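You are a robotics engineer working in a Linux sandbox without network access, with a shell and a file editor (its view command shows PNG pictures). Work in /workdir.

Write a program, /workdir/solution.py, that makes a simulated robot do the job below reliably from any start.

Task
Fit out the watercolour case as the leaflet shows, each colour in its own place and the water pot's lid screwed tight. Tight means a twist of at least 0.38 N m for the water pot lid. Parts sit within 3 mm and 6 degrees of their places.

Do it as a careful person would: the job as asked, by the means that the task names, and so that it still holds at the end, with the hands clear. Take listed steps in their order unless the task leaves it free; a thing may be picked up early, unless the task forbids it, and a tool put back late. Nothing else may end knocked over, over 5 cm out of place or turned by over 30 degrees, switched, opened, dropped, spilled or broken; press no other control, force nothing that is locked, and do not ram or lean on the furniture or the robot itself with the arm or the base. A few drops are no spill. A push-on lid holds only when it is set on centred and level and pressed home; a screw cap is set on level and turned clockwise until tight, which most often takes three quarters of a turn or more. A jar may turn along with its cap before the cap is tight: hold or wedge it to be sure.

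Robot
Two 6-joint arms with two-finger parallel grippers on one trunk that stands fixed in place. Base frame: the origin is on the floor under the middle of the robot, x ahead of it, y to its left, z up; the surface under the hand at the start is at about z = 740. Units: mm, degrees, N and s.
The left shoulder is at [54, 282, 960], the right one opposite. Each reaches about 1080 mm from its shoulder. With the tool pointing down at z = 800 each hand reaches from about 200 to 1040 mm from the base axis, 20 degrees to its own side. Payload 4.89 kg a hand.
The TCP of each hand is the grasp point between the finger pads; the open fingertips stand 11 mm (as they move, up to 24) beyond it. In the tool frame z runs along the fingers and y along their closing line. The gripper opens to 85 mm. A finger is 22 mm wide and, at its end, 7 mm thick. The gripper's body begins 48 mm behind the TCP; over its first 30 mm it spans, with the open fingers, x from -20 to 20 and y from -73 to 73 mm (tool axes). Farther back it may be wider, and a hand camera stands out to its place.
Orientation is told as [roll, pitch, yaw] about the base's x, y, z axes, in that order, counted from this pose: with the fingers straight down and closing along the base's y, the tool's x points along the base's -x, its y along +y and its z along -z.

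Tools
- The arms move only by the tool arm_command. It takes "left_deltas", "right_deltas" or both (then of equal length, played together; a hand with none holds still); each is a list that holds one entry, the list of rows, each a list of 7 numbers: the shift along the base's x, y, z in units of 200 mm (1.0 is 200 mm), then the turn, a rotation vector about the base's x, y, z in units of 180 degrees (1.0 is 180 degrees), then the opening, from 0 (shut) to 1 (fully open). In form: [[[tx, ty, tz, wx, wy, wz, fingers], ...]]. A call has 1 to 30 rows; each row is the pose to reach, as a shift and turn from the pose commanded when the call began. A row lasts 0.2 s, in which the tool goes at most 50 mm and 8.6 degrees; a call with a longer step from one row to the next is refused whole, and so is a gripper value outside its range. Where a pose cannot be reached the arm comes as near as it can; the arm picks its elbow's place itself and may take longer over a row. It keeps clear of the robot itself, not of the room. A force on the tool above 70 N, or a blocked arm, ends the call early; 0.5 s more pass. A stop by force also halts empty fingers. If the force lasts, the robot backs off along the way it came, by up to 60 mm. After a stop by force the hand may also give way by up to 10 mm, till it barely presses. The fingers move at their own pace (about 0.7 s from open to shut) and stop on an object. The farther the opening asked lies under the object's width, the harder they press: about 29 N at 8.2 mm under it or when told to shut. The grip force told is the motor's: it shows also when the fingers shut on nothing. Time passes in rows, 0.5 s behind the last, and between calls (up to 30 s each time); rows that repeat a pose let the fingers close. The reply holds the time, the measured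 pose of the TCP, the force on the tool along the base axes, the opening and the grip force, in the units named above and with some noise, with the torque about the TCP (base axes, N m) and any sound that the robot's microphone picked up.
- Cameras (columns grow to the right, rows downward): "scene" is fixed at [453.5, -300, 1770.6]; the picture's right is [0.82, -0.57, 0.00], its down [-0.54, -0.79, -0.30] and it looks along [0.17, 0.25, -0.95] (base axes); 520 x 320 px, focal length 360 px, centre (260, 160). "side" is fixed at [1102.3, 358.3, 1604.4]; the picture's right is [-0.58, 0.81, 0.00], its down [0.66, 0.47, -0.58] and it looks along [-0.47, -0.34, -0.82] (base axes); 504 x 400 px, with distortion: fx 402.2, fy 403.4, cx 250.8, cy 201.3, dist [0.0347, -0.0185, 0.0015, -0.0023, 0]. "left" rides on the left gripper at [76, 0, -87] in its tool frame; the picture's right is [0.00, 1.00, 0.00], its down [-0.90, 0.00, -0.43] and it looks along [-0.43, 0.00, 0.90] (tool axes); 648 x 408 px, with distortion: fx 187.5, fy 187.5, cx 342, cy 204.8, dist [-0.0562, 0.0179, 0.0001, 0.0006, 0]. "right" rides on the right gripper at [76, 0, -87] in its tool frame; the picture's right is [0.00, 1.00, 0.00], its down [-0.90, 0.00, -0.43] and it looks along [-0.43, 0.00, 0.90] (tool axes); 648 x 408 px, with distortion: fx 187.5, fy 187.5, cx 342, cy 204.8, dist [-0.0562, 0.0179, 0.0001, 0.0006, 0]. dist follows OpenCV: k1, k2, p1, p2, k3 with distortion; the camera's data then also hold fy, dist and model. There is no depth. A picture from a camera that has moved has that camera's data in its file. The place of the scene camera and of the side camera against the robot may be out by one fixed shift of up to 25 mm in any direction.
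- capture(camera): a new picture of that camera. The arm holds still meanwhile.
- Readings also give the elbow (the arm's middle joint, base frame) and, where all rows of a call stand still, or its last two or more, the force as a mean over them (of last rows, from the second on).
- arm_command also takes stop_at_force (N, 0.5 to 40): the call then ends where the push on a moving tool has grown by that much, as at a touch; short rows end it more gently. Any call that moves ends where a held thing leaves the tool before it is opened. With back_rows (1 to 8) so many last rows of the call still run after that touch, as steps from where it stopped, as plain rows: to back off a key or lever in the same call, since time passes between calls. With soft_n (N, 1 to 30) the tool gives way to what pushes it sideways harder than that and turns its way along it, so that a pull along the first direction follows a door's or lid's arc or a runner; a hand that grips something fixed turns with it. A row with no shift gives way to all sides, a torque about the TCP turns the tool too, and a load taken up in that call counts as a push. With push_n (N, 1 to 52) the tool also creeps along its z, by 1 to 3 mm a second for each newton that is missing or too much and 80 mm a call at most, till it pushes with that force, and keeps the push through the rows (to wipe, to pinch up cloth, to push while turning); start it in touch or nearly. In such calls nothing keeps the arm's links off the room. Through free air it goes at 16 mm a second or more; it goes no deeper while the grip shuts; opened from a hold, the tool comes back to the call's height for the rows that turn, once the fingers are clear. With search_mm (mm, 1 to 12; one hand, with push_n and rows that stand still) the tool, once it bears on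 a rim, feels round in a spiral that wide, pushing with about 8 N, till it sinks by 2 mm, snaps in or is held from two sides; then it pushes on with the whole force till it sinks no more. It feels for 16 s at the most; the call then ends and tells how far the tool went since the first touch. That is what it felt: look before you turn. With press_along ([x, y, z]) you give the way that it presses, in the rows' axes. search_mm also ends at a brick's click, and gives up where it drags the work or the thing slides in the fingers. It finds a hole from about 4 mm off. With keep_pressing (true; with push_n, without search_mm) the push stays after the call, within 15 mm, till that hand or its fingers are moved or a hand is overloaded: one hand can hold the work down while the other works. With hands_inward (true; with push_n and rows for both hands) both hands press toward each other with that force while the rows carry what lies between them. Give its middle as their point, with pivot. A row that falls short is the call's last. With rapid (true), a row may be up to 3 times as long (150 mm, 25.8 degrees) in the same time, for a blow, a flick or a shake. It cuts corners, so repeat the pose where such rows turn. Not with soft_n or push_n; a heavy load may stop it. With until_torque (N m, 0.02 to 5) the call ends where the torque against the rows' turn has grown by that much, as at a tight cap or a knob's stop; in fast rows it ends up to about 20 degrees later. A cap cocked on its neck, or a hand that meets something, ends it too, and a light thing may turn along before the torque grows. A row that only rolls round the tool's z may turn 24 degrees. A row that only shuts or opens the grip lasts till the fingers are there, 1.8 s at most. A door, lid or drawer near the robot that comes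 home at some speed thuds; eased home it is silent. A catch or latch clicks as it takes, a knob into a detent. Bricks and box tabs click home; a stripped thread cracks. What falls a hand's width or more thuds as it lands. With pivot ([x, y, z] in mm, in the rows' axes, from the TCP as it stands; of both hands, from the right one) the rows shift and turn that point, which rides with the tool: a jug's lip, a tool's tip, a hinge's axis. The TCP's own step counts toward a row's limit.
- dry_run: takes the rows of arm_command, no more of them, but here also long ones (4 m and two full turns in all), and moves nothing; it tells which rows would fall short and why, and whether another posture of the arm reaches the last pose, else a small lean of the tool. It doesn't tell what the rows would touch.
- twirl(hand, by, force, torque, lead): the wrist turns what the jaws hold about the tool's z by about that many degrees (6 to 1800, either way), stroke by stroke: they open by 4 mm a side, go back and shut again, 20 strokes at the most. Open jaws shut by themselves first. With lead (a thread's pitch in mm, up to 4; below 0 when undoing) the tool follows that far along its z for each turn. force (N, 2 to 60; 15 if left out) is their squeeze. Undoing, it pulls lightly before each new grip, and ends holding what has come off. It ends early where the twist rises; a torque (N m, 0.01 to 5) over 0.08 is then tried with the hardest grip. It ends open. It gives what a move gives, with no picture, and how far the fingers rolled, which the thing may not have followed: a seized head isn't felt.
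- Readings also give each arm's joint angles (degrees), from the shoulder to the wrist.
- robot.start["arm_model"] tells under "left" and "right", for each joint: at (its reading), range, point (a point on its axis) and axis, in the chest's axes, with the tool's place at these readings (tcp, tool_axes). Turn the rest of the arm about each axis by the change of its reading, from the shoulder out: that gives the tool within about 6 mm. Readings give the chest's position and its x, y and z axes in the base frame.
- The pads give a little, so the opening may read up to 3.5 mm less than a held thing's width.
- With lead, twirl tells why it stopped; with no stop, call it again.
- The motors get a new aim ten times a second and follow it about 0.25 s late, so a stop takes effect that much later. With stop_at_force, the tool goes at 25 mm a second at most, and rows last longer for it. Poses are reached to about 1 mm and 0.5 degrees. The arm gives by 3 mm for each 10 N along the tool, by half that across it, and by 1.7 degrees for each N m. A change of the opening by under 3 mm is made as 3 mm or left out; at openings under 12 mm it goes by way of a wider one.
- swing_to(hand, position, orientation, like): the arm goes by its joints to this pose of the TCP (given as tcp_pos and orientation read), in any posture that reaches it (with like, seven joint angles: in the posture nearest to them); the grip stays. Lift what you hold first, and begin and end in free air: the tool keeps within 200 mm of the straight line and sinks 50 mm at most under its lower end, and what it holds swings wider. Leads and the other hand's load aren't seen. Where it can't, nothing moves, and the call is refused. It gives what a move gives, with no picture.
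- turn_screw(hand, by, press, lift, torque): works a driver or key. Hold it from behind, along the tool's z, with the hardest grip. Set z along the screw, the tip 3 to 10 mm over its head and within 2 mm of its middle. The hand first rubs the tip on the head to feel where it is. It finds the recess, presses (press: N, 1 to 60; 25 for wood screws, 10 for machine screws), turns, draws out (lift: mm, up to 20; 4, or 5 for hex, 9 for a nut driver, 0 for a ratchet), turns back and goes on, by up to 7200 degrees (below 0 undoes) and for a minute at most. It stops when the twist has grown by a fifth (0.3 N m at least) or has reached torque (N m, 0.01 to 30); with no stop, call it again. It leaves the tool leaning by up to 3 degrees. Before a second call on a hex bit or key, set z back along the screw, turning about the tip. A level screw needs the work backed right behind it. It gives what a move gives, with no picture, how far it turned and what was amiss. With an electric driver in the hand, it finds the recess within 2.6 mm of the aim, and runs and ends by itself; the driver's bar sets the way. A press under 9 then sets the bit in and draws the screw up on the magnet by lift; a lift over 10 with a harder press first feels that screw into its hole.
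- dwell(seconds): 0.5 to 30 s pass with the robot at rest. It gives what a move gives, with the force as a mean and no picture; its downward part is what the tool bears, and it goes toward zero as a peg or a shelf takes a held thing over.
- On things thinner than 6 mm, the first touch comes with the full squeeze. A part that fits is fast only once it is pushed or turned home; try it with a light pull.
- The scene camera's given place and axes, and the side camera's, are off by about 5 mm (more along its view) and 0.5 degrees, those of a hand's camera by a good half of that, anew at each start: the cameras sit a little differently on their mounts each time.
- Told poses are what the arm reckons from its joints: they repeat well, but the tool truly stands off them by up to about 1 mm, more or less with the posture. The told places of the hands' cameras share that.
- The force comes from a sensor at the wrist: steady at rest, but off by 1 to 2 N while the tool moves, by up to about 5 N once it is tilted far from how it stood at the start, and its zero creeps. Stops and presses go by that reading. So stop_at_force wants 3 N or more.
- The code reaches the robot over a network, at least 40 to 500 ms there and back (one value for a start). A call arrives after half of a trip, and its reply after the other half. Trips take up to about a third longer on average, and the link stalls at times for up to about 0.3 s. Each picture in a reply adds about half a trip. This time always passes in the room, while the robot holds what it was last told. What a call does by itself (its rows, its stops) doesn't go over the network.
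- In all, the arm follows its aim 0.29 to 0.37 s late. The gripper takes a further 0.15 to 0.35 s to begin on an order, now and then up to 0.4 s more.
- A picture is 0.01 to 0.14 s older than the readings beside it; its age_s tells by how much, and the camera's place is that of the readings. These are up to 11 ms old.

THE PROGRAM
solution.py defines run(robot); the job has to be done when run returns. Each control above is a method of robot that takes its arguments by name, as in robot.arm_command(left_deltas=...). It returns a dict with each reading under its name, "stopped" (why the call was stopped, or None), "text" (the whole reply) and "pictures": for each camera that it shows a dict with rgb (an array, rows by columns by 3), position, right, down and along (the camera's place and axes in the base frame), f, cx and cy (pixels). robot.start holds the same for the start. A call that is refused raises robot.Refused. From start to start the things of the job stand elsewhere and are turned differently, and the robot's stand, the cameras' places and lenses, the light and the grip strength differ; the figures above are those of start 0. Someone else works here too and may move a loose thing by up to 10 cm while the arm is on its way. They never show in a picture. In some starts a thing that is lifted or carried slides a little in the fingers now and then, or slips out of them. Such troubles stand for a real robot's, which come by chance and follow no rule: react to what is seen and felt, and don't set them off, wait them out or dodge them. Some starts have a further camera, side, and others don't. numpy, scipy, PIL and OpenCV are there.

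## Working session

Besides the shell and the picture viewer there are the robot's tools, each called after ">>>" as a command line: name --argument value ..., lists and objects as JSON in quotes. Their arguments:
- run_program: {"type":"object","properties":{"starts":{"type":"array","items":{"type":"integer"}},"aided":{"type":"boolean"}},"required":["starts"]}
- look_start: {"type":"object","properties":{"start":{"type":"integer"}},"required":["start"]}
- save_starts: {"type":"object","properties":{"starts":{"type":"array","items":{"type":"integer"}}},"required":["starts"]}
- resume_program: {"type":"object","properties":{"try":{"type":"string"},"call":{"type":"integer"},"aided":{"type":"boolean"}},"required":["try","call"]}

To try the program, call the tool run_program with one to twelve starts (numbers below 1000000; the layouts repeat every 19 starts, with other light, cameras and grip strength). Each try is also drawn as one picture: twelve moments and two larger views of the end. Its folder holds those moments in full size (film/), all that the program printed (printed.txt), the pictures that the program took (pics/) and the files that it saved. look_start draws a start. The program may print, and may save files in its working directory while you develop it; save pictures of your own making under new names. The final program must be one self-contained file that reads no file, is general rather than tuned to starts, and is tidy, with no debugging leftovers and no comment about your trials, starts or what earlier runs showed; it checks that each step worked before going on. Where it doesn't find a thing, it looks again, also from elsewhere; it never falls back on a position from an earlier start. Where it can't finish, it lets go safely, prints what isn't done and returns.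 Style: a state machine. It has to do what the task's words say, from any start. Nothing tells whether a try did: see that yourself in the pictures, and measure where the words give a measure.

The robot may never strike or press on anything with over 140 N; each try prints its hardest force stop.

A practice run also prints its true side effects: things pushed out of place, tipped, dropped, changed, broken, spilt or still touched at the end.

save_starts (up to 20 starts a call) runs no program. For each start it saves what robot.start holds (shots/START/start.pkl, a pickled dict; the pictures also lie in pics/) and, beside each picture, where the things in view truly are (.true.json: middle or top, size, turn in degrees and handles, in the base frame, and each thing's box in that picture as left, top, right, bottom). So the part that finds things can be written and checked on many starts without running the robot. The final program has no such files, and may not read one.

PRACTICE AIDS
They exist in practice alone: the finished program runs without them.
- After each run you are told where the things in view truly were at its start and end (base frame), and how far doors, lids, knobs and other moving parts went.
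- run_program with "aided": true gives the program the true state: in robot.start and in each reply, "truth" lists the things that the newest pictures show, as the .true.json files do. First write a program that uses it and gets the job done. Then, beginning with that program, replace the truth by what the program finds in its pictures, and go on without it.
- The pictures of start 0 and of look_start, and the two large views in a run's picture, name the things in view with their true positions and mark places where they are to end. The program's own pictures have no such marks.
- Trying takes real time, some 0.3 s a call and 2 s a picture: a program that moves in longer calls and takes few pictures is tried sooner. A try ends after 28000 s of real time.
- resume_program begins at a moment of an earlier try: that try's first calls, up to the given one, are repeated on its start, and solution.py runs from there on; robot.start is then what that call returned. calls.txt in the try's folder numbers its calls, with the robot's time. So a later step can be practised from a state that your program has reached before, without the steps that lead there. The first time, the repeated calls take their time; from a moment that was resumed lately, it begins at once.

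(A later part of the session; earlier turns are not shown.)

```bash
cd /workdir && wc -l src/* && cat src/1_head.py src/2_geom.py src/3_shapes.py
```

```text
   15 src/1_head.py
  191 src/2_geom.py
  211 src/3_shapes.py
  248 src/4_vision.py
  206 src/5_recognise.py
  243 src/6_scene.py
  139 src/7_arm.py
  205 src/8_plan.py
  459 src/9_job.py
 1917 total
"""Fits out the watercolour case in the order that its leaflet shows.

Units are mm, degrees and N. A pose is a 4 x 4 matrix in the robot's base frame.
"""
import functools
import itertools
from collections import namedtuple

import cv2
import numpy as np
from scipy.ndimage import map_coordinates
from scipy.optimize import linear_sum_assignment
from scipy.spatial import ConvexHull
from scipy.spatial.transform import Rotation


# ---------------------------------------------------------------- geometry

X, Y, Z = np.eye(3)


def unit(v):
    v = np.asarray(v, float)
    return v / (np.linalg.norm(v, axis=-1, keepdims=True) + 1e-12)


def shift(*xyz):
    pose = np.eye(4)
    pose[:3, 3] = np.hstack(xyz)
    return pose


def turn(vector):
    pose = np.eye(4)
    pose[:3, :3] = Rotation.from_rotvec(vector, degrees=True).as_matrix()
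    return pose


def spin(degrees):
    return turn(Z * degrees)


def spin_about(pose, degrees):
    """The pose, turned about the upright through its origin."""
    return put_at(spin(degrees) @ pose, place_of(pose))


def inverse(pose):
    return np.linalg.inv(pose)


def carry(pose, points):
    return np.asarray(points, float) @ pose[:3, :3].T + pose[:3, 3]


def place_of(pose):
    return pose[..., :3, 3]


def put_at(pose, position):
    pose = pose.copy()
    pose[:3, 3] = position
    return pose


def turn_of(pose):
    return Rotation.from_matrix(pose[:3, :3]).as_rotvec(degrees=True)


def yaw_of(pose):
    return np.degrees(np.arctan2(pose[1, 0] - pose[0, 1], pose[0, 0] + pose[1, 1]))


def angle_between(a, b):
    return np.degrees(np.arccos(np.clip(unit(a) @ unit(b), -1, 1)))


def tilt_of(pose):
    return angle_between(pose[:3, 2], Z)


def angle_apart(a, b):
    return np.linalg.norm(turn_of(inverse(a) @ b))


def swing(a, b):
    """The shortest turn that takes direction a to direction b."""
    return turn(unit(np.cross(a, b)) * angle_between(a, b))


def midway(a, b):
    return put_at(a @ turn(turn_of(inverse(a) @ b) / 2), place_of(a + b) / 2)


def wrap(degrees, period=360):
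    return (degrees + period / 2) % period - period / 2


def distance(a, b):
    """Horizontal distance of two poses."""
    return np.linalg.norm(a[:2, 3] - b[:2, 3])


def block(x0, x1, y0, y1, z0, z1):
    """A box as (pose of its middle, half sizes)."""
    low, high = np.array([x0, y0, z0], float), np.array([x1, y1, z1], float)
    return shift((low + high) / 2), np.abs(high - low) / 2


def moved(pose, blocks):
    return [(pose @ middle, half) for middle, half in blocks]


def corners(middle, half):
    return carry(middle, np.array(list(itertools.product((-1, 1), repeat=3))) * half)


def skin(blocks, spacing):
    """Points on the faces of boxes."""
    points = []
    for middle, half in blocks:
        axes = [np.linspace(-1, 1, int(np.ceil(2 * h / spacing)) + 1) for h in half]
        grid = np.stack(np.meshgrid(*axes), -1).reshape(-1, 3)
        points.append(carry(middle, grid[np.abs(grid).max(1) == 1] * half))
    return np.vstack(points)


class Obstacles:
    """Boxes to keep clear of."""

    def __init__(self, blocks):
        self.middles = np.array([middle for middle, _ in blocks])
        self.halves = np.array([half for _, half in blocks])
        self.extents = np.einsum('nij,nj->ni', np.abs(self.middles[:, :3, :3]), self.halves)

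    def gap(self, points, limit):
        """Least distance from the points to the boxes, up to a limit; below zero inside one."""
        points, places = np.atleast_2d(points), place_of(self.middles)
        apart = np.maximum(points.min(0) - places, places - points.max(0)) - self.extents
        near = apart.max(1) < limit
        out = np.abs((points - places[near, None]) @ self.middles[near, :3, :3]) - self.halves[near, None]
        away = np.linalg.norm(np.maximum(out, 0), axis=2) + np.minimum(out.max(2), 0)
        return away.min(initial=limit)

    def clear(self, points, margin):
        return self.gap(points, margin) >= margin


def hidden(eye, points, blocks):
    """Which of the sight lines from the eye to the points pass through a box."""
    if not blocks or not len(points):
        return np.zeros(len(points), bool)
    middles = np.array([b[0] for b in blocks])
    halves = np.array([b[1] for b in blocks])[:, None]
    start = (eye - place_of(middles))[:, None] @ middles[:, :3, :3]
    way = (points - eye) @ middles[:, :3, :3] + 1e-9
    a, b = (-halves - start) / way, (halves - start) / way
    enter, leave = np.minimum(a, b).max(2), np.maximum(a, b).min(2)
    return ((enter < leave) & (enter < 1) & (leave > 0)).any(0)


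# ---------------------------------------------------------------- the gripper

DOWN = turn(180 * Y)
CAMERA_AT = np.array([76.0, 0.0, -87.0])
FULL_OPENING = 85.0
HOUSING = [block(38, 102, -26, 26, -124, -74), block(-44, 44, -44, 44, -292, -150)]


def fingertip(width):
    """How far the fingertips stand beyond the TCP at this opening."""
    return 24.3 - 57.15 + np.sqrt(57.15 ** 2 - (width / 2 - 5.5) ** 2)


def finger_blocks(width):
    tip, y = fingertip(width), width / 2
    return [block(-11, 11, s * y, s * (y + thickness), tip - back, tip - front)
            for s in (1, -1) for thickness, front, back in ((7, 0, 7), (13.5, 7, 41))]


def palm_blocks(width):
    tip, y, span = fingertip(width), width / 2, 62 + 0.13 * width
    return [block(-19, 19, s * (y + 1), s * (y + 34), tip - 60, tip - 41) for s in (1, -1)] \
        + [block(-20, 20, -span, span, -85, -40), block(-38, 38, -42, 42, -150, -72)]


@functools.lru_cache(maxsize=None)
def finger_points(opening, width):
    """Points on the fingers as they go from an opening to a width."""
    return skin(finger_blocks(opening) + finger_blocks(width), 4.0)


@functools.lru_cache(maxsize=None)
def palm_points(opening):
    """Points on the hand behind its fingers."""
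    return skin(palm_blocks(opening) + HOUSING, 18.0)


@functools.lru_cache(maxsize=None)
def hand_points(opening):
    return np.vstack([skin(finger_blocks(opening), 12.0), palm_points(opening)])


def heading_of(tool):
    """The tool's yaw, once it is stood upright."""
    return yaw_of(swing(tool[:3, 2], -Z) @ tool @ DOWN)

# ---------------------------------------------------------------- shapes

def circle(radius, sides=24):
    angles = np.arange(sides) * 2 * np.pi / sides
    return radius * np.c_[np.cos(angles), np.sin(angles)]


def rectangle(x, y):
    return np.array([[x, y], [-x, y], [-x, -y], [x, -y]], float)


def stack(*layers):
    """The corners of a convex body, from (outline, height) pairs."""
    return np.vstack([np.c_[outline, np.full(len(outline), z)] for outline, z in layers])


def ridges(vertices, spacing, most=80):
    """Samples on the edges of a convex piece: point, tangent and both faces' normals."""
    hull = ConvexHull(vertices)
    samples = []
    for a, neighbours in enumerate(hull.neighbors):
        for k, b in enumerate(neighbours):
            n1, n2 = hull.equations[[a, b], :3]
            if a < b and n1 @ n2 < 0.9999:
                p, q = vertices[np.delete(hull.simplices[a], k)]
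                count = np.clip(round(np.linalg.norm(q - p) / spacing), 1, most)
                samples += [[p + (q - p) * (i + 0.5) / count, unit(np.cross(n1, n2)), n1, n2]
                            for i in range(count)]
    return np.array(samples)


def decal(outline, z, spacing):
    """Samples round a dark patch on a top face; the outline runs anticlockwise."""
    samples = []
    for p, q in zip(outline, np.roll(outline, -1, 0)):
        count = max(1, round(np.linalg.norm(q - p) / spacing))
        samples += [[[*(p + (q - p) * (i + 0.5) / count), z], [*unit(p - q), 0], Z, Z]
                    for i in range(count)]
    return np.array(samples)


class Shape:
    """The edges that a part shows, and the tint that sets it off from what lies round it."""

    def __init__(self, tint, solid, patches=(), shading=0.0, blocks=()):
        samples = np.vstack([solid, *patches])
        self.tint, self.shading, self.blocks = tint, shading, list(blocks)
        self.points, self.tangents = samples[:, 0], samples[:, 1]
        self.normals = samples[:, 2:].swapaxes(0, 1)
        self.values = np.ones((2, len(samples)))
        self.values[1, len(solid):] = 0

    def steps(self, poses, eye, every=1):
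        """For each pose and sample the expected step in tint across the edge; 0 if unseen."""
        local = np.einsum('hji,hj->hi', poses[:, :3, :3], eye - place_of(poses))
        grazing = 0.06 * np.linalg.norm(local, axis=1, keepdims=True)
        seen = []
        for normals, values in zip(self.normals[:, ::every], self.values[:, ::every]):
            facing = local @ normals.T - (self.points[::every] * normals).sum(1) > grazing
            seen.append(facing * values * (1 + self.shading * poses[:, 2, :3] @ normals.T))
        step = seen[0] - seen[1]
        return np.sign(step) * (np.abs(step) > 0.25)


def box_edges(*profile):
    """The edges of a box-like body, from (half length, half width, height) triples."""
    return ridges(stack(*((rectangle(x, y), z) for x, y, z in profile)), 3.0, 18)


def round_edges(*profile):
    """The edges of a round body, from (radius, height) pairs."""
    return ridges(stack(*((circle(radius), z) for radius, z in profile)), 4.0)


# ---------------------------------------------------------------- the kit and its leaflet

# The case's frame: origin in the middle of its underside, x to its back, y to its left.
FLOOR = 8.0
RAIL_ROWS, RAIL_Y, CELL_PITCH = (45.0, -16.0), 55.5, 26.0
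SPONGE_AT, DISH_AT, RING_AT = (46.0, -56.3), (-17.0, -88.2), (46.0, -114.2)
FORK_X, FORK_YS = -64.0, (-20.0, 60.0)
CASE_WALLS = [wall for s in (1, -1) for wall in (block(s * 84.4, s * 92, -153, 153, 0, 18),
                                                 block(-92, 92, s * 145.1, s * 153, 0, 18))]


def case_blocks():
    blocks = list(CASE_WALLS)
    for s in (1, -1):
        for x in RAIL_ROWS:
            y = RAIL_Y + s * 80.9
            blocks.append(block(x - 22.8, x + 22.8, y, y + s * 3.7, FLOOR, 13))
            blocks += [block(x + q * 19.15, x + q * 22.85, y, y - s * 14.6, FLOOR, 13) for q in (1, -1)]
        for (x, y), a, b in ((SPONGE_AT, 20.75, 13.7), (DISH_AT, 20.75, 26.75)):
            blocks += [block(x + s * a, x + s * (a + 2.8), y - b - 2.8, y + b + 2.8, FLOOR, 12),
                       block(x - a - 2.8, x + a + 2.8, y + s * b, y + s * (b + 2.8), FLOOR, 12)]
        blocks += [block(FORK_X + s * 6, FORK_X + s * 10, y - 4, y + 4, FLOOR, 22) for y in FORK_YS]
    blocks += [block(FORK_X - 10, FORK_X + 10, y - 4, y + 4, FLOOR, 14) for y in FORK_YS]
    for k in range(16):
        blocks += moved(shift(RING_AT, 0) @ spin(22.5 * k), [block(19.8, 23.5, -4.6, 4.6, FLOOR, 15)])
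    return blocks


def case_shape():
    blocks = case_blocks()
    samples = np.vstack([ridges(corners(*b), 4.0) for b in blocks])
    samples[:, 0, 2] = np.maximum(samples[:, 0, 2], FLOOR) + 0.8
    inside = (np.abs(samples[:, 0, 0]) < 85) & (np.abs(samples[:, 0, 1]) < 146)
    return Shape('wood', samples[inside], blocks=blocks)


CASE = case_shape()
CASE_OUTLINE = block(-92, 92, -153, 153, 0, 60)
CASE_FLOOR = block(-92, 92, -153, 153, 0, FLOOR)

# The work station, in the frame of the case as it stands on its mat at first.
MAT_HEIGHT, MAT_THICKNESS, REST_HEIGHT = 749.0, 9.0, 8.7
TABLE = block(-202, 230, -535, 535, -50, -MAT_THICKNESS)
MAT = block(-174, 105, -431, 431, -MAT_THICKNESS, 0)
LEAFLET_STAND = moved(shift(118.5, 0, 1) @ turn(20 * Y), [block(0, 80, -262, 158, -12, 310)]) \
    + [block(108, 130, -262, 158, -MAT_THICKNESS, 4), block(130, 300, -262, 158, -MAT_THICKNESS, 30)]
TUB = block(119, 300, 216, 502, -MAT_THICKNESS, 64)
BRUSH_REST = [block(-154, -133, y - 4, y + 4, 0, 22) for y in (-30, 49)]
FURNITURE = LEAFLET_STAND + [TUB] + BRUSH_REST


# Hues: ranges of green to red, of blue to red and of blue itself, as logarithms and against the mat's.
ANY = (-9, 9)
ANY_HUE = (ANY, ANY, ANY)
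GREY, WHITE = ((-0.05, 0.5), (0.1, 0.9), ANY), ((-0.05, 0.5), (0.1, 0.9), (0.25, 9))
BLUE, YELLOW, RED = ((0.2, 9), (0.55, 9), ANY), ((-0.3, 0.3), (-9, -0.2), ANY), ((-9, -0.35), (-9, 0.1), ANY)


class Kind:
    """A sort of part. Its origin is in its middle, z points up and the fingers close along y.

    depth: how far beyond its middle the fingertips go. offsets: where along x it may be held.
    leans: how far the tool may lean on it while it is seated. turns: the yaws that seat it alike,
    or for a round part the tool's headings. squeeze: how far under its width the jaws are sent,
    give: how far under it they may then stand. rim: from what height over its seat on it is caught.
    """

    def __init__(self, size, shape, hues, depth, offsets=(0,), leans=15, turns=(0, 180), squeeze=10,
                 give=4.5, rim=2.5, is_round=False, body=None):
        self.size, self.shape, self.hues = np.array(size, float), shape, hues
        self.depth, self.offsets, self.leans, self.turns = depth, offsets, leans, turns
        self.squeeze, self.give, self.rim, self.is_round = squeeze, give, rim, is_round
        half = self.size / 2
        if is_round:
            self.body = [(spin(yaw), half * [1, 0.58, 1]) for yaw in (0, 60, 120)]
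        else:
            self.body = [body or (np.eye(4), half)]

    def height(self, poses):
        """How far the middle lies above the lowest point in these attitudes."""
        up = np.abs(poses[..., 2, :3])
        if self.is_round:
            return (np.hypot(up[..., 0], up[..., 1]) * self.size[0] + up[..., 2] * self.size[2]) / 2
        return up @ self.size / 2


PAN_EDGES = box_edges((9.7, 15.2, -4.5), (9.7, 15.2, 6))
PAINTED_PAN = Shape('white', PAN_EDGES, [decal(rectangle(7.8, 13.3), 6.2, 3.0)], shading=0.7)
POT_EDGES = round_edges((18, -21), (19.3, -18.5), (19.3, 4), (16.3, 21))
SHUT_POT_EDGES = round_edges((18, -22.5), (19.3, -20), (20.3, 9.5), (20.3, 22))
HANDLE_EDGES = ridges(stack((circle(3, 12), -62), (circle(5, 12), -35), (circle(5, 12), 62))[:, [2, 0, 1]], 4.0)
ANY_HEADING = (0, 30, -30, 60, -60, 90, -90)

RAIL = Kind((161, 37, 8), Shape('grey', box_edges((80.5, 18.5, 1), (80.5, 18.5, 2.5), (78, 17, 5))), GREY, 2.0,
            offsets=(0, 20, -20, 40, -40, 55, -55))
PAN = Kind((19, 30, 14), Shape('white', PAN_EDGES, shading=0.7), ANY_HUE, 0.5, leans=5)
SPONGE = Kind((40, 26, 20), Shape('yellow', box_edges((19.3, 12.3, -9), (19.7, 13, 9.5))), YELLOW, 3.0, give=9.5)
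DISH = Kind((52, 40, 15), Shape('white', box_edges((24, 18, -7.5), (26, 20, 7.5)), shading=0.7), WHITE, 1.5,
            offsets=(0, 10, -10))
POT = Kind((38.6, 38.6, 42), Shape('cool', POT_EDGES, [decal(circle(13.3), 21, 4.0)]), GREY, 7.0,
           turns=ANY_HEADING, rim=4.5, is_round=True)
LID = Kind((40.6, 40.6, 13), Shape('cool', round_edges((19.8, -6.5), (20.3, 6))), BLUE, 3.5,
           leans=0, turns=(110, 90), is_round=True)
SHUT_POT = Kind((40.6, 40.6, 45), Shape('cool', SHUT_POT_EDGES), BLUE, -15.0,
                leans=0, turns=ANY_HEADING, give=6.0, rim=4.0, is_round=True)
BRUSH = Kind((124, 10, 10), Shape('red', HANDLE_EDGES), RED, 4.0, offsets=(12, 0, 24), turns=(0,),
             body=block(-62, 112, -5, 5, -5, 5))

# The paints in the leaflet's order, each with its colour as a multiple of the mat's.
PAINTS = {'white': (1.56, 1.86, 2.29), 'yellow': (1.75, 1.69, 0.56), 'orange': (1.76, 1.00, 0.54),
          'red': (1.38, 0.41, 0.48), 'pink': (1.61, 1.05, 1.76), 'purple': (0.87, 0.57, 1.61),
          'blue': (0.41, 0.63, 1.94), 'teal': (0.37, 1.36, 1.70), 'green': (0.53, 1.19, 0.57),
          'beige': (1.49, 1.43, 1.16), 'brown': (0.92, 0.68, 0.60), 'black': (0.40, 0.43, 0.53)}
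SHADED_WHITE = (1.5, 1.62, 1.85)
PALE = [list(PAINTS).index(colour) for colour in ('white', 'beige')]
BLANK_COSTS = np.array([0.0] + [1.0] * (len(PAINTS) - 1))

Step = namedtuple('Step', 'name kind seat')


def leaflet():
    """The parts in the order of the leaflet, each with its pose in the case."""
    steps = [Step(f'{row} rail', RAIL, shift(x, RAIL_Y, FLOOR + 4) @ spin(90))
             for row, x in zip(('back', 'front'), RAIL_ROWS)]
    for number, colour in enumerate(PAINTS):
        cell = RAIL_ROWS[number // 6], RAIL_Y + (2.5 - number % 6) * CELL_PITCH
        steps.append(Step(f'{colour} pan', PAN, shift(cell, FLOOR + 10) @ spin(90)))
    return steps + [Step('sponge', SPONGE, shift(SPONGE_AT, FLOOR + 10)),
                    Step('dish', DISH, shift(DISH_AT, FLOOR + 7.5) @ spin(90)),
                    Step('water pot', POT, shift(RING_AT, FLOOR + 21)),
                    Step('lid', LID, shift(RING_AT, FLOOR + 48.5)),
                    Step('brush', BRUSH, shift(FORK_X, 32.3, 19) @ spin(-90))]


LEAFLET = leaflet()
SHUT_POT_STEP = Step('shut water pot', SHUT_POT, shift(RING_AT, FLOOR + SHUT_POT.size[2] / 2))
```

```bash
cd /workdir && cat src/4_vision.py
```

```text
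# ---------------------------------------------------------------- seeing

FINGER_ROW = 224


def sample(image, pixels):
    """The image at these (column, row) places."""
    at = [pixels[..., 1], pixels[..., 0]]
    if image.ndim == 2:
        return map_coordinates(image, at, np.float32, order=1, mode='nearest')
    return np.stack([sample(image[..., c], pixels) for c in range(image.shape[2])], -1)


def edge_field(rgb):
    """Edge directions as doubled-angle vectors: long at a clear edge, whatever its polarity."""
    r, g, b = cv2.split(np.log(cv2.GaussianBlur(np.float32(rgb), (0, 0), 0.7) + 25))
    total = 0
    for channel in ((r + g + b) / 3, 1.5 * (r - b), 2 * g - r - b):
        dy, dx = np.gradient(channel)
        total = total + (dx + 1j * dy) ** 2
    peak = cv2.dilate(np.abs(total).astype(np.float32), np.ones((3, 3)))
    return (total / (peak + 0.035 ** 2)).astype(np.complex64)


class View:
    """One picture with its camera, the boxes of the hand in front of it, and the mat's colour."""

    def __init__(self, picture, mount, blocks, wood):
        u, _, vt = np.linalg.svd(np.array([picture['right'], picture['down'], picture['along']], float).T)
        self.told = shift(picture['position'])
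        self.told[:3, :3] = u @ vt
        self.focal = np.array([picture['f'], picture.get('fy', picture['f'])])
        self.centre = np.array([picture['cx'], picture['cy']])
        self.dist = picture.get('dist', np.zeros(5))
        self.rgb = np.ascontiguousarray(picture['rgb'], np.uint8)
        self.blocks, self.wood = blocks, wood
        self.maps = {}
        self.mount(mount)

    def mount(self, correction):
        self.pose = self.told @ correction
        self.eye = place_of(self.pose)

    def project(self, points):
        """Pixels of the points, and which of them lie in the picture."""
        local = (points - self.eye) @ self.pose[:3, :3]
        depth = np.maximum(local[..., 2], 1)
        x, y = local[..., 0] / depth, local[..., 1] / depth
        k1, k2, p1, p2, k3 = self.dist
        r2 = np.minimum(x * x + y * y, 4)
        gain = 1 + r2 * (k1 + r2 * (k2 + r2 * k3))
        bent = np.stack([x * gain + 2 * p1 * x * y + p2 * (r2 + 2 * x * x),
                         y * gain + 2 * p2 * x * y + p1 * (r2 + 2 * y * y)], -1)
        pixels = bent * self.focal + self.centre
        (rows, columns, _), column, row = self.rgb.shape, pixels[..., 0], pixels[..., 1]
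        inside = (r2 < 2.4) & (depth > 15) & (column > 4) & (row > 4) & (column < columns - 5) & (row < rows - 5)
        return pixels, inside

    def slope(self, points):
        """Pixels per mm along the base's axes, as N x 2 x 3."""
        pixels = self.project(points[:, None] + 0.05 * np.eye(4, 3))[0]
        return (pixels[:, :3] - pixels[:, 3:]).swapaxes(1, 2) / 0.05

    def sees(self, points):
        points = np.atleast_2d(points)
        return self.project(points)[1] & ~hidden(self.eye, points, self.blocks)

    def colour(self, points):
        return np.median(sample(self.rgb, self.project(points)[0]), 0)

    def ceiling(self):
        """The level at which each channel clips."""
        if 'ceiling' not in self.maps:
            self.maps['ceiling'] = np.percentile(self.rgb[::2, ::2].reshape(-1, 3), 99.9, axis=0)
        return self.maps['ceiling']

    def tint(self, name):
        if name not in self.maps:
            r, g, b = cv2.split(cv2.GaussianBlur(np.float32(self.rgb), (0, 0), 0.6))
            wr, wg, wb = map(float, self.wood)
            if name == 'wood':
                value = r - 0.8 * b
            elif name == 'white':
                value = 1.5 * (np.minimum(np.minimum(r, g), b) - 0.7 * wb / wr * np.maximum(np.maximum(r, g), b))
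            elif name == 'grey':
                value = 150 * np.log((b + 3) / (r + 3) * wr / wb).clip(0, 0.4) * (4 * r / wr - 1.6).clip(0, 1)
            elif name == 'red':
                value = wg / wr * r - g
            elif name == 'yellow':
                value = np.maximum(1.5 * (wb / wg * g - b), 2.5 * (np.minimum(r, g) - 220))
            else:
                value = 1.5 * (b - wb / wr * r)
            self.maps[name] = value
        return self.maps[name]

    def edges(self):
        if 'edges' not in self.maps:
            self.maps['edges'] = edge_field(self.rgb)
        return self.maps['edges']


def match_edges(shape, pose, view, reach, blocks):
    """Seeks the shape's edges in a view, within reach pixels of where the pose puts them.

    Gives the points in sight, their pixel shift per mm, the offsets found and which were found.
    """
    step = shape.steps(pose[None], view.eye)[0]
    points = carry(pose, shape.points[step != 0])
    tangents = shape.tangents[step != 0] @ pose[:3, :3].T * step[step != 0, None]
    sight = points - view.eye
    margin = np.linalg.norm(sight, axis=1, keepdims=True) / view.focal[0]
    outside = points - 2 * margin * unit(np.cross(tangents, sight))
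    pixels, keep = view.project(points)
    if shape.blocks:
        keep &= ~hidden(view.eye, outside + sight, view.blocks + blocks + moved(pose, shape.blocks))
        keep &= ~hidden(view.eye, points - 0.5 * unit(sight), moved(pose, shape.blocks))
    else:
        keep &= ~hidden(view.eye, outside - 2 * unit(sight), view.blocks + blocks)
    points, pixels = points[keep], pixels[keep]
    slope = view.slope(points)
    along = unit(np.einsum('nij,nj->ni', slope, tangents[keep]))
    across = along[:, ::-1] * [1, -1]
    stations = np.arange(-reach - 1, reach + 1.01, 0.5)
    strip = pixels[:, None, None] + stations[:, None, None] * across[:, None, None] \
        + np.array([-1, 0, 1])[:, None] * along[:, None, None]
    profile = sample(view.tint(shape.tint), strip).mean(2)
    rise, stations = profile[:, 2:] - profile[:, :-2], stations[1:-1]
    before, middle, after = rise[:, :-2], rise[:, 1:-1], rise[:, 2:]
    peaks = (middle >= before) & (middle >= after) & (middle > 2.5)
    best = np.argmax(peaks * np.sqrt(np.abs(middle)) * np.exp(-(stations[1:-1] / reach) ** 2), 1)
    a, b, c, found = (m[np.arange(len(best)), best] for m in (before, middle, after, peaks))
    offsets = stations[best + 1] + 0.25 * (a - c) / np.minimum(a - 2 * b + c, -1e-6)
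    return points, np.einsum('ni,nij->nj', across, slope), np.where(found, offsets, 0), found


def rigid_rows(points, gains, frame):
    """Pixel shifts per mm and per degree of a motion in this frame."""
    gains = gains @ frame[:3, :3]
    return np.hstack([gains, np.radians(np.cross(carry(inverse(frame), points), gains))])


def motion(vector):
    return shift(vector[:3]) @ turn(vector[3:])


def robust_step(rows, offsets, state, spread, scale):
    """The change of state that explains the offsets, with outliers weighed down."""
    prior = np.diag(1 / np.square(spread))
    change, weights = np.zeros(len(state)), 1 / (1 + (offsets / (2 * scale)) ** 2)
    for _ in range(5):
        weighed = rows.T * weights
        change = np.linalg.solve(weighed @ rows + prior, weighed @ offsets - prior @ state)
        weights = 1 / (1 + ((offsets - rows @ change) / scale) ** 2)
    return change


def fit(shape, pose, views, spread, blocks=(), axes=np.eye(4), reaches=(4, 3, 2, 2)):
    """Refines a pose; spread tells how free it is along and about the axes.

    Gives the pose and the share of the shape's edges that are seen where it puts them.
    """
    frame = put_at(axes, place_of(pose))
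    start, state, share = inverse(frame) @ pose, np.zeros(6), 0.0
    for reach in reaches if views else ():
        matches = [match_edges(shape, pose, view, reach, list(blocks)) for view in views]
        points, gains, offsets, found = (np.concatenate(m) for m in zip(*matches))
        if found.sum() < 8:
            return pose, 0.0
        rows = rigid_rows(points[found], gains[found], put_at(frame, place_of(pose)))
        change = robust_step(rows, offsets[found], state, spread, reach / 4)
        state += change
        pose = frame @ motion(state) @ start
        share = np.exp(-(offsets[found] - rows @ change) ** 2).sum() / (len(found) + 4)
    return pose, share


def calibrate(case, views):
    """Finds the case and how the camera sits on its mount, from views in differing attitudes."""
    spread = [30, 30, 0.3, 0.02, 0.02, 10, 1, 1, 1, 0.1, 0.1, 0.1]
    start, state, share = case, np.zeros(12), 0.0
    for reach in (9, 7, 5, 4, 3, 2, 2):
        rows, offsets, total = [], [], 0
        for view in views:
            points, gains, offset, found = match_edges(CASE, case, view, reach, [])
            rows.append(np.hstack([rigid_rows(points, gains, case), -rigid_rows(points, gains, view.pose)])[found])
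            offsets.append(offset[found])
            total += len(found)
        rows, offsets = np.vstack(rows), np.concatenate(offsets)
        change = robust_step(rows, offsets, state, spread, reach / 4)
        state += change
        case, mount = start @ motion(state[:6]), motion(state[6:])
        for view in views:
            view.mount(mount)
        share = np.exp(-(offsets - rows @ change) ** 2).sum() / (total + 4)
    return case, mount, share


def has_hue(colours, wood, hues):
    """Which colours differ from wood and lie in these ranges."""
    logs = np.log((colours + 3.0) / wood)
    green, blue = logs[..., 1] - logs[..., 0], logs[..., 2] - logs[..., 0]
    fits = np.hypot(green, blue) > 0.2
    for value, (low, high) in zip((green, blue, logs[..., 2]), hues):
        fits &= (low < value) & (value < high)
    return fits


def plan_maps(views, area, z, cell, hues):
    """The views' edges on a level plane, and where they show these hues; columns run along x, rows along y."""
    x0, x1, y0, y1 = area
    x, y = np.meshgrid(np.arange(x0, x1, cell), np.arange(y0, y1, cell))
    points = np.stack([x, y, np.full(x.shape, z)], -1)
    edges, patches, weights = 0, np.zeros(x.shape), 1e-3
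    for view in views:
        pixels, inside = view.project(points)
        inside &= pixels[..., 1] < FINGER_ROW
        sight = points - view.eye
        weight = inside * (200 * sight[..., 2] / np.einsum('ijk,ijk->ij', sight, sight)) ** 2
        picture = cv2.remap(view.rgb, pixels.astype(np.float32), None, cv2.INTER_LINEAR,
                            borderMode=cv2.BORDER_REPLICATE)
        edges, weights = edges + weight * edge_field(picture), weights + weight
        if hues:
            patches += weight * has_hue(picture, view.wood, hues)
    return edges / weights, patches / weights


def spot(shape, views, area, z, yaws, cell, hues=None):
    """Yields poses of an upright shape whose origin lies at height z, the likeliest first."""
    step = shape.steps(np.eye(4)[None], Z * 1e5)[0]
    upper = (step != 0) & (shape.points[:, 2] > shape.points[step != 0, 2].max() - 11)
    points, tangents = shape.points[upper], shape.tangents[upper]
    field, patches = plan_maps(views, area, z + points[:, 2].mean(), cell, hues)
    parts = [cv2.GaussianBlur(part.astype(np.float32), (0, 0), 1.0) for part in (field.real, field.imag)]
    radius = int(np.linalg.norm(points[:, :2], axis=1).max() / cell) + 1
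    scores = []
    for yaw in yaws:
        column, row = np.round(carry(spin(yaw), points)[:, :2] / cell).astype(int).T + radius
        kernel = np.zeros((2 * radius + 1,) * 2, np.complex64)
        np.add.at(kernel, (row, column), -(carry(spin(yaw), tangents) @ [1, 1j, 0]) ** 2 / len(points))
        scores.append(sum(cv2.filter2D(part, -1, k.copy(), borderType=cv2.BORDER_CONSTANT)
                          for part, k in zip(parts, (kernel.real, kernel.imag))))
    girth = np.abs(points[:, :2]).max(0).min()
    best, which = np.max(scores, 0) + 0.25 * cv2.GaussianBlur(patches, (0, 0), 0.7 * girth / cell), np.argmax(scores, 0)
    while best.max() > 0:
        row, column = np.unravel_index(best.argmax(), best.shape)
        yield shift(area[0] + column * cell, area[2] + row * cell, z) @ spin(yaws[which[row, column]])
        cv2.circle(best, (int(column), int(row)), int(20 / cell), -1.0, -1)
```

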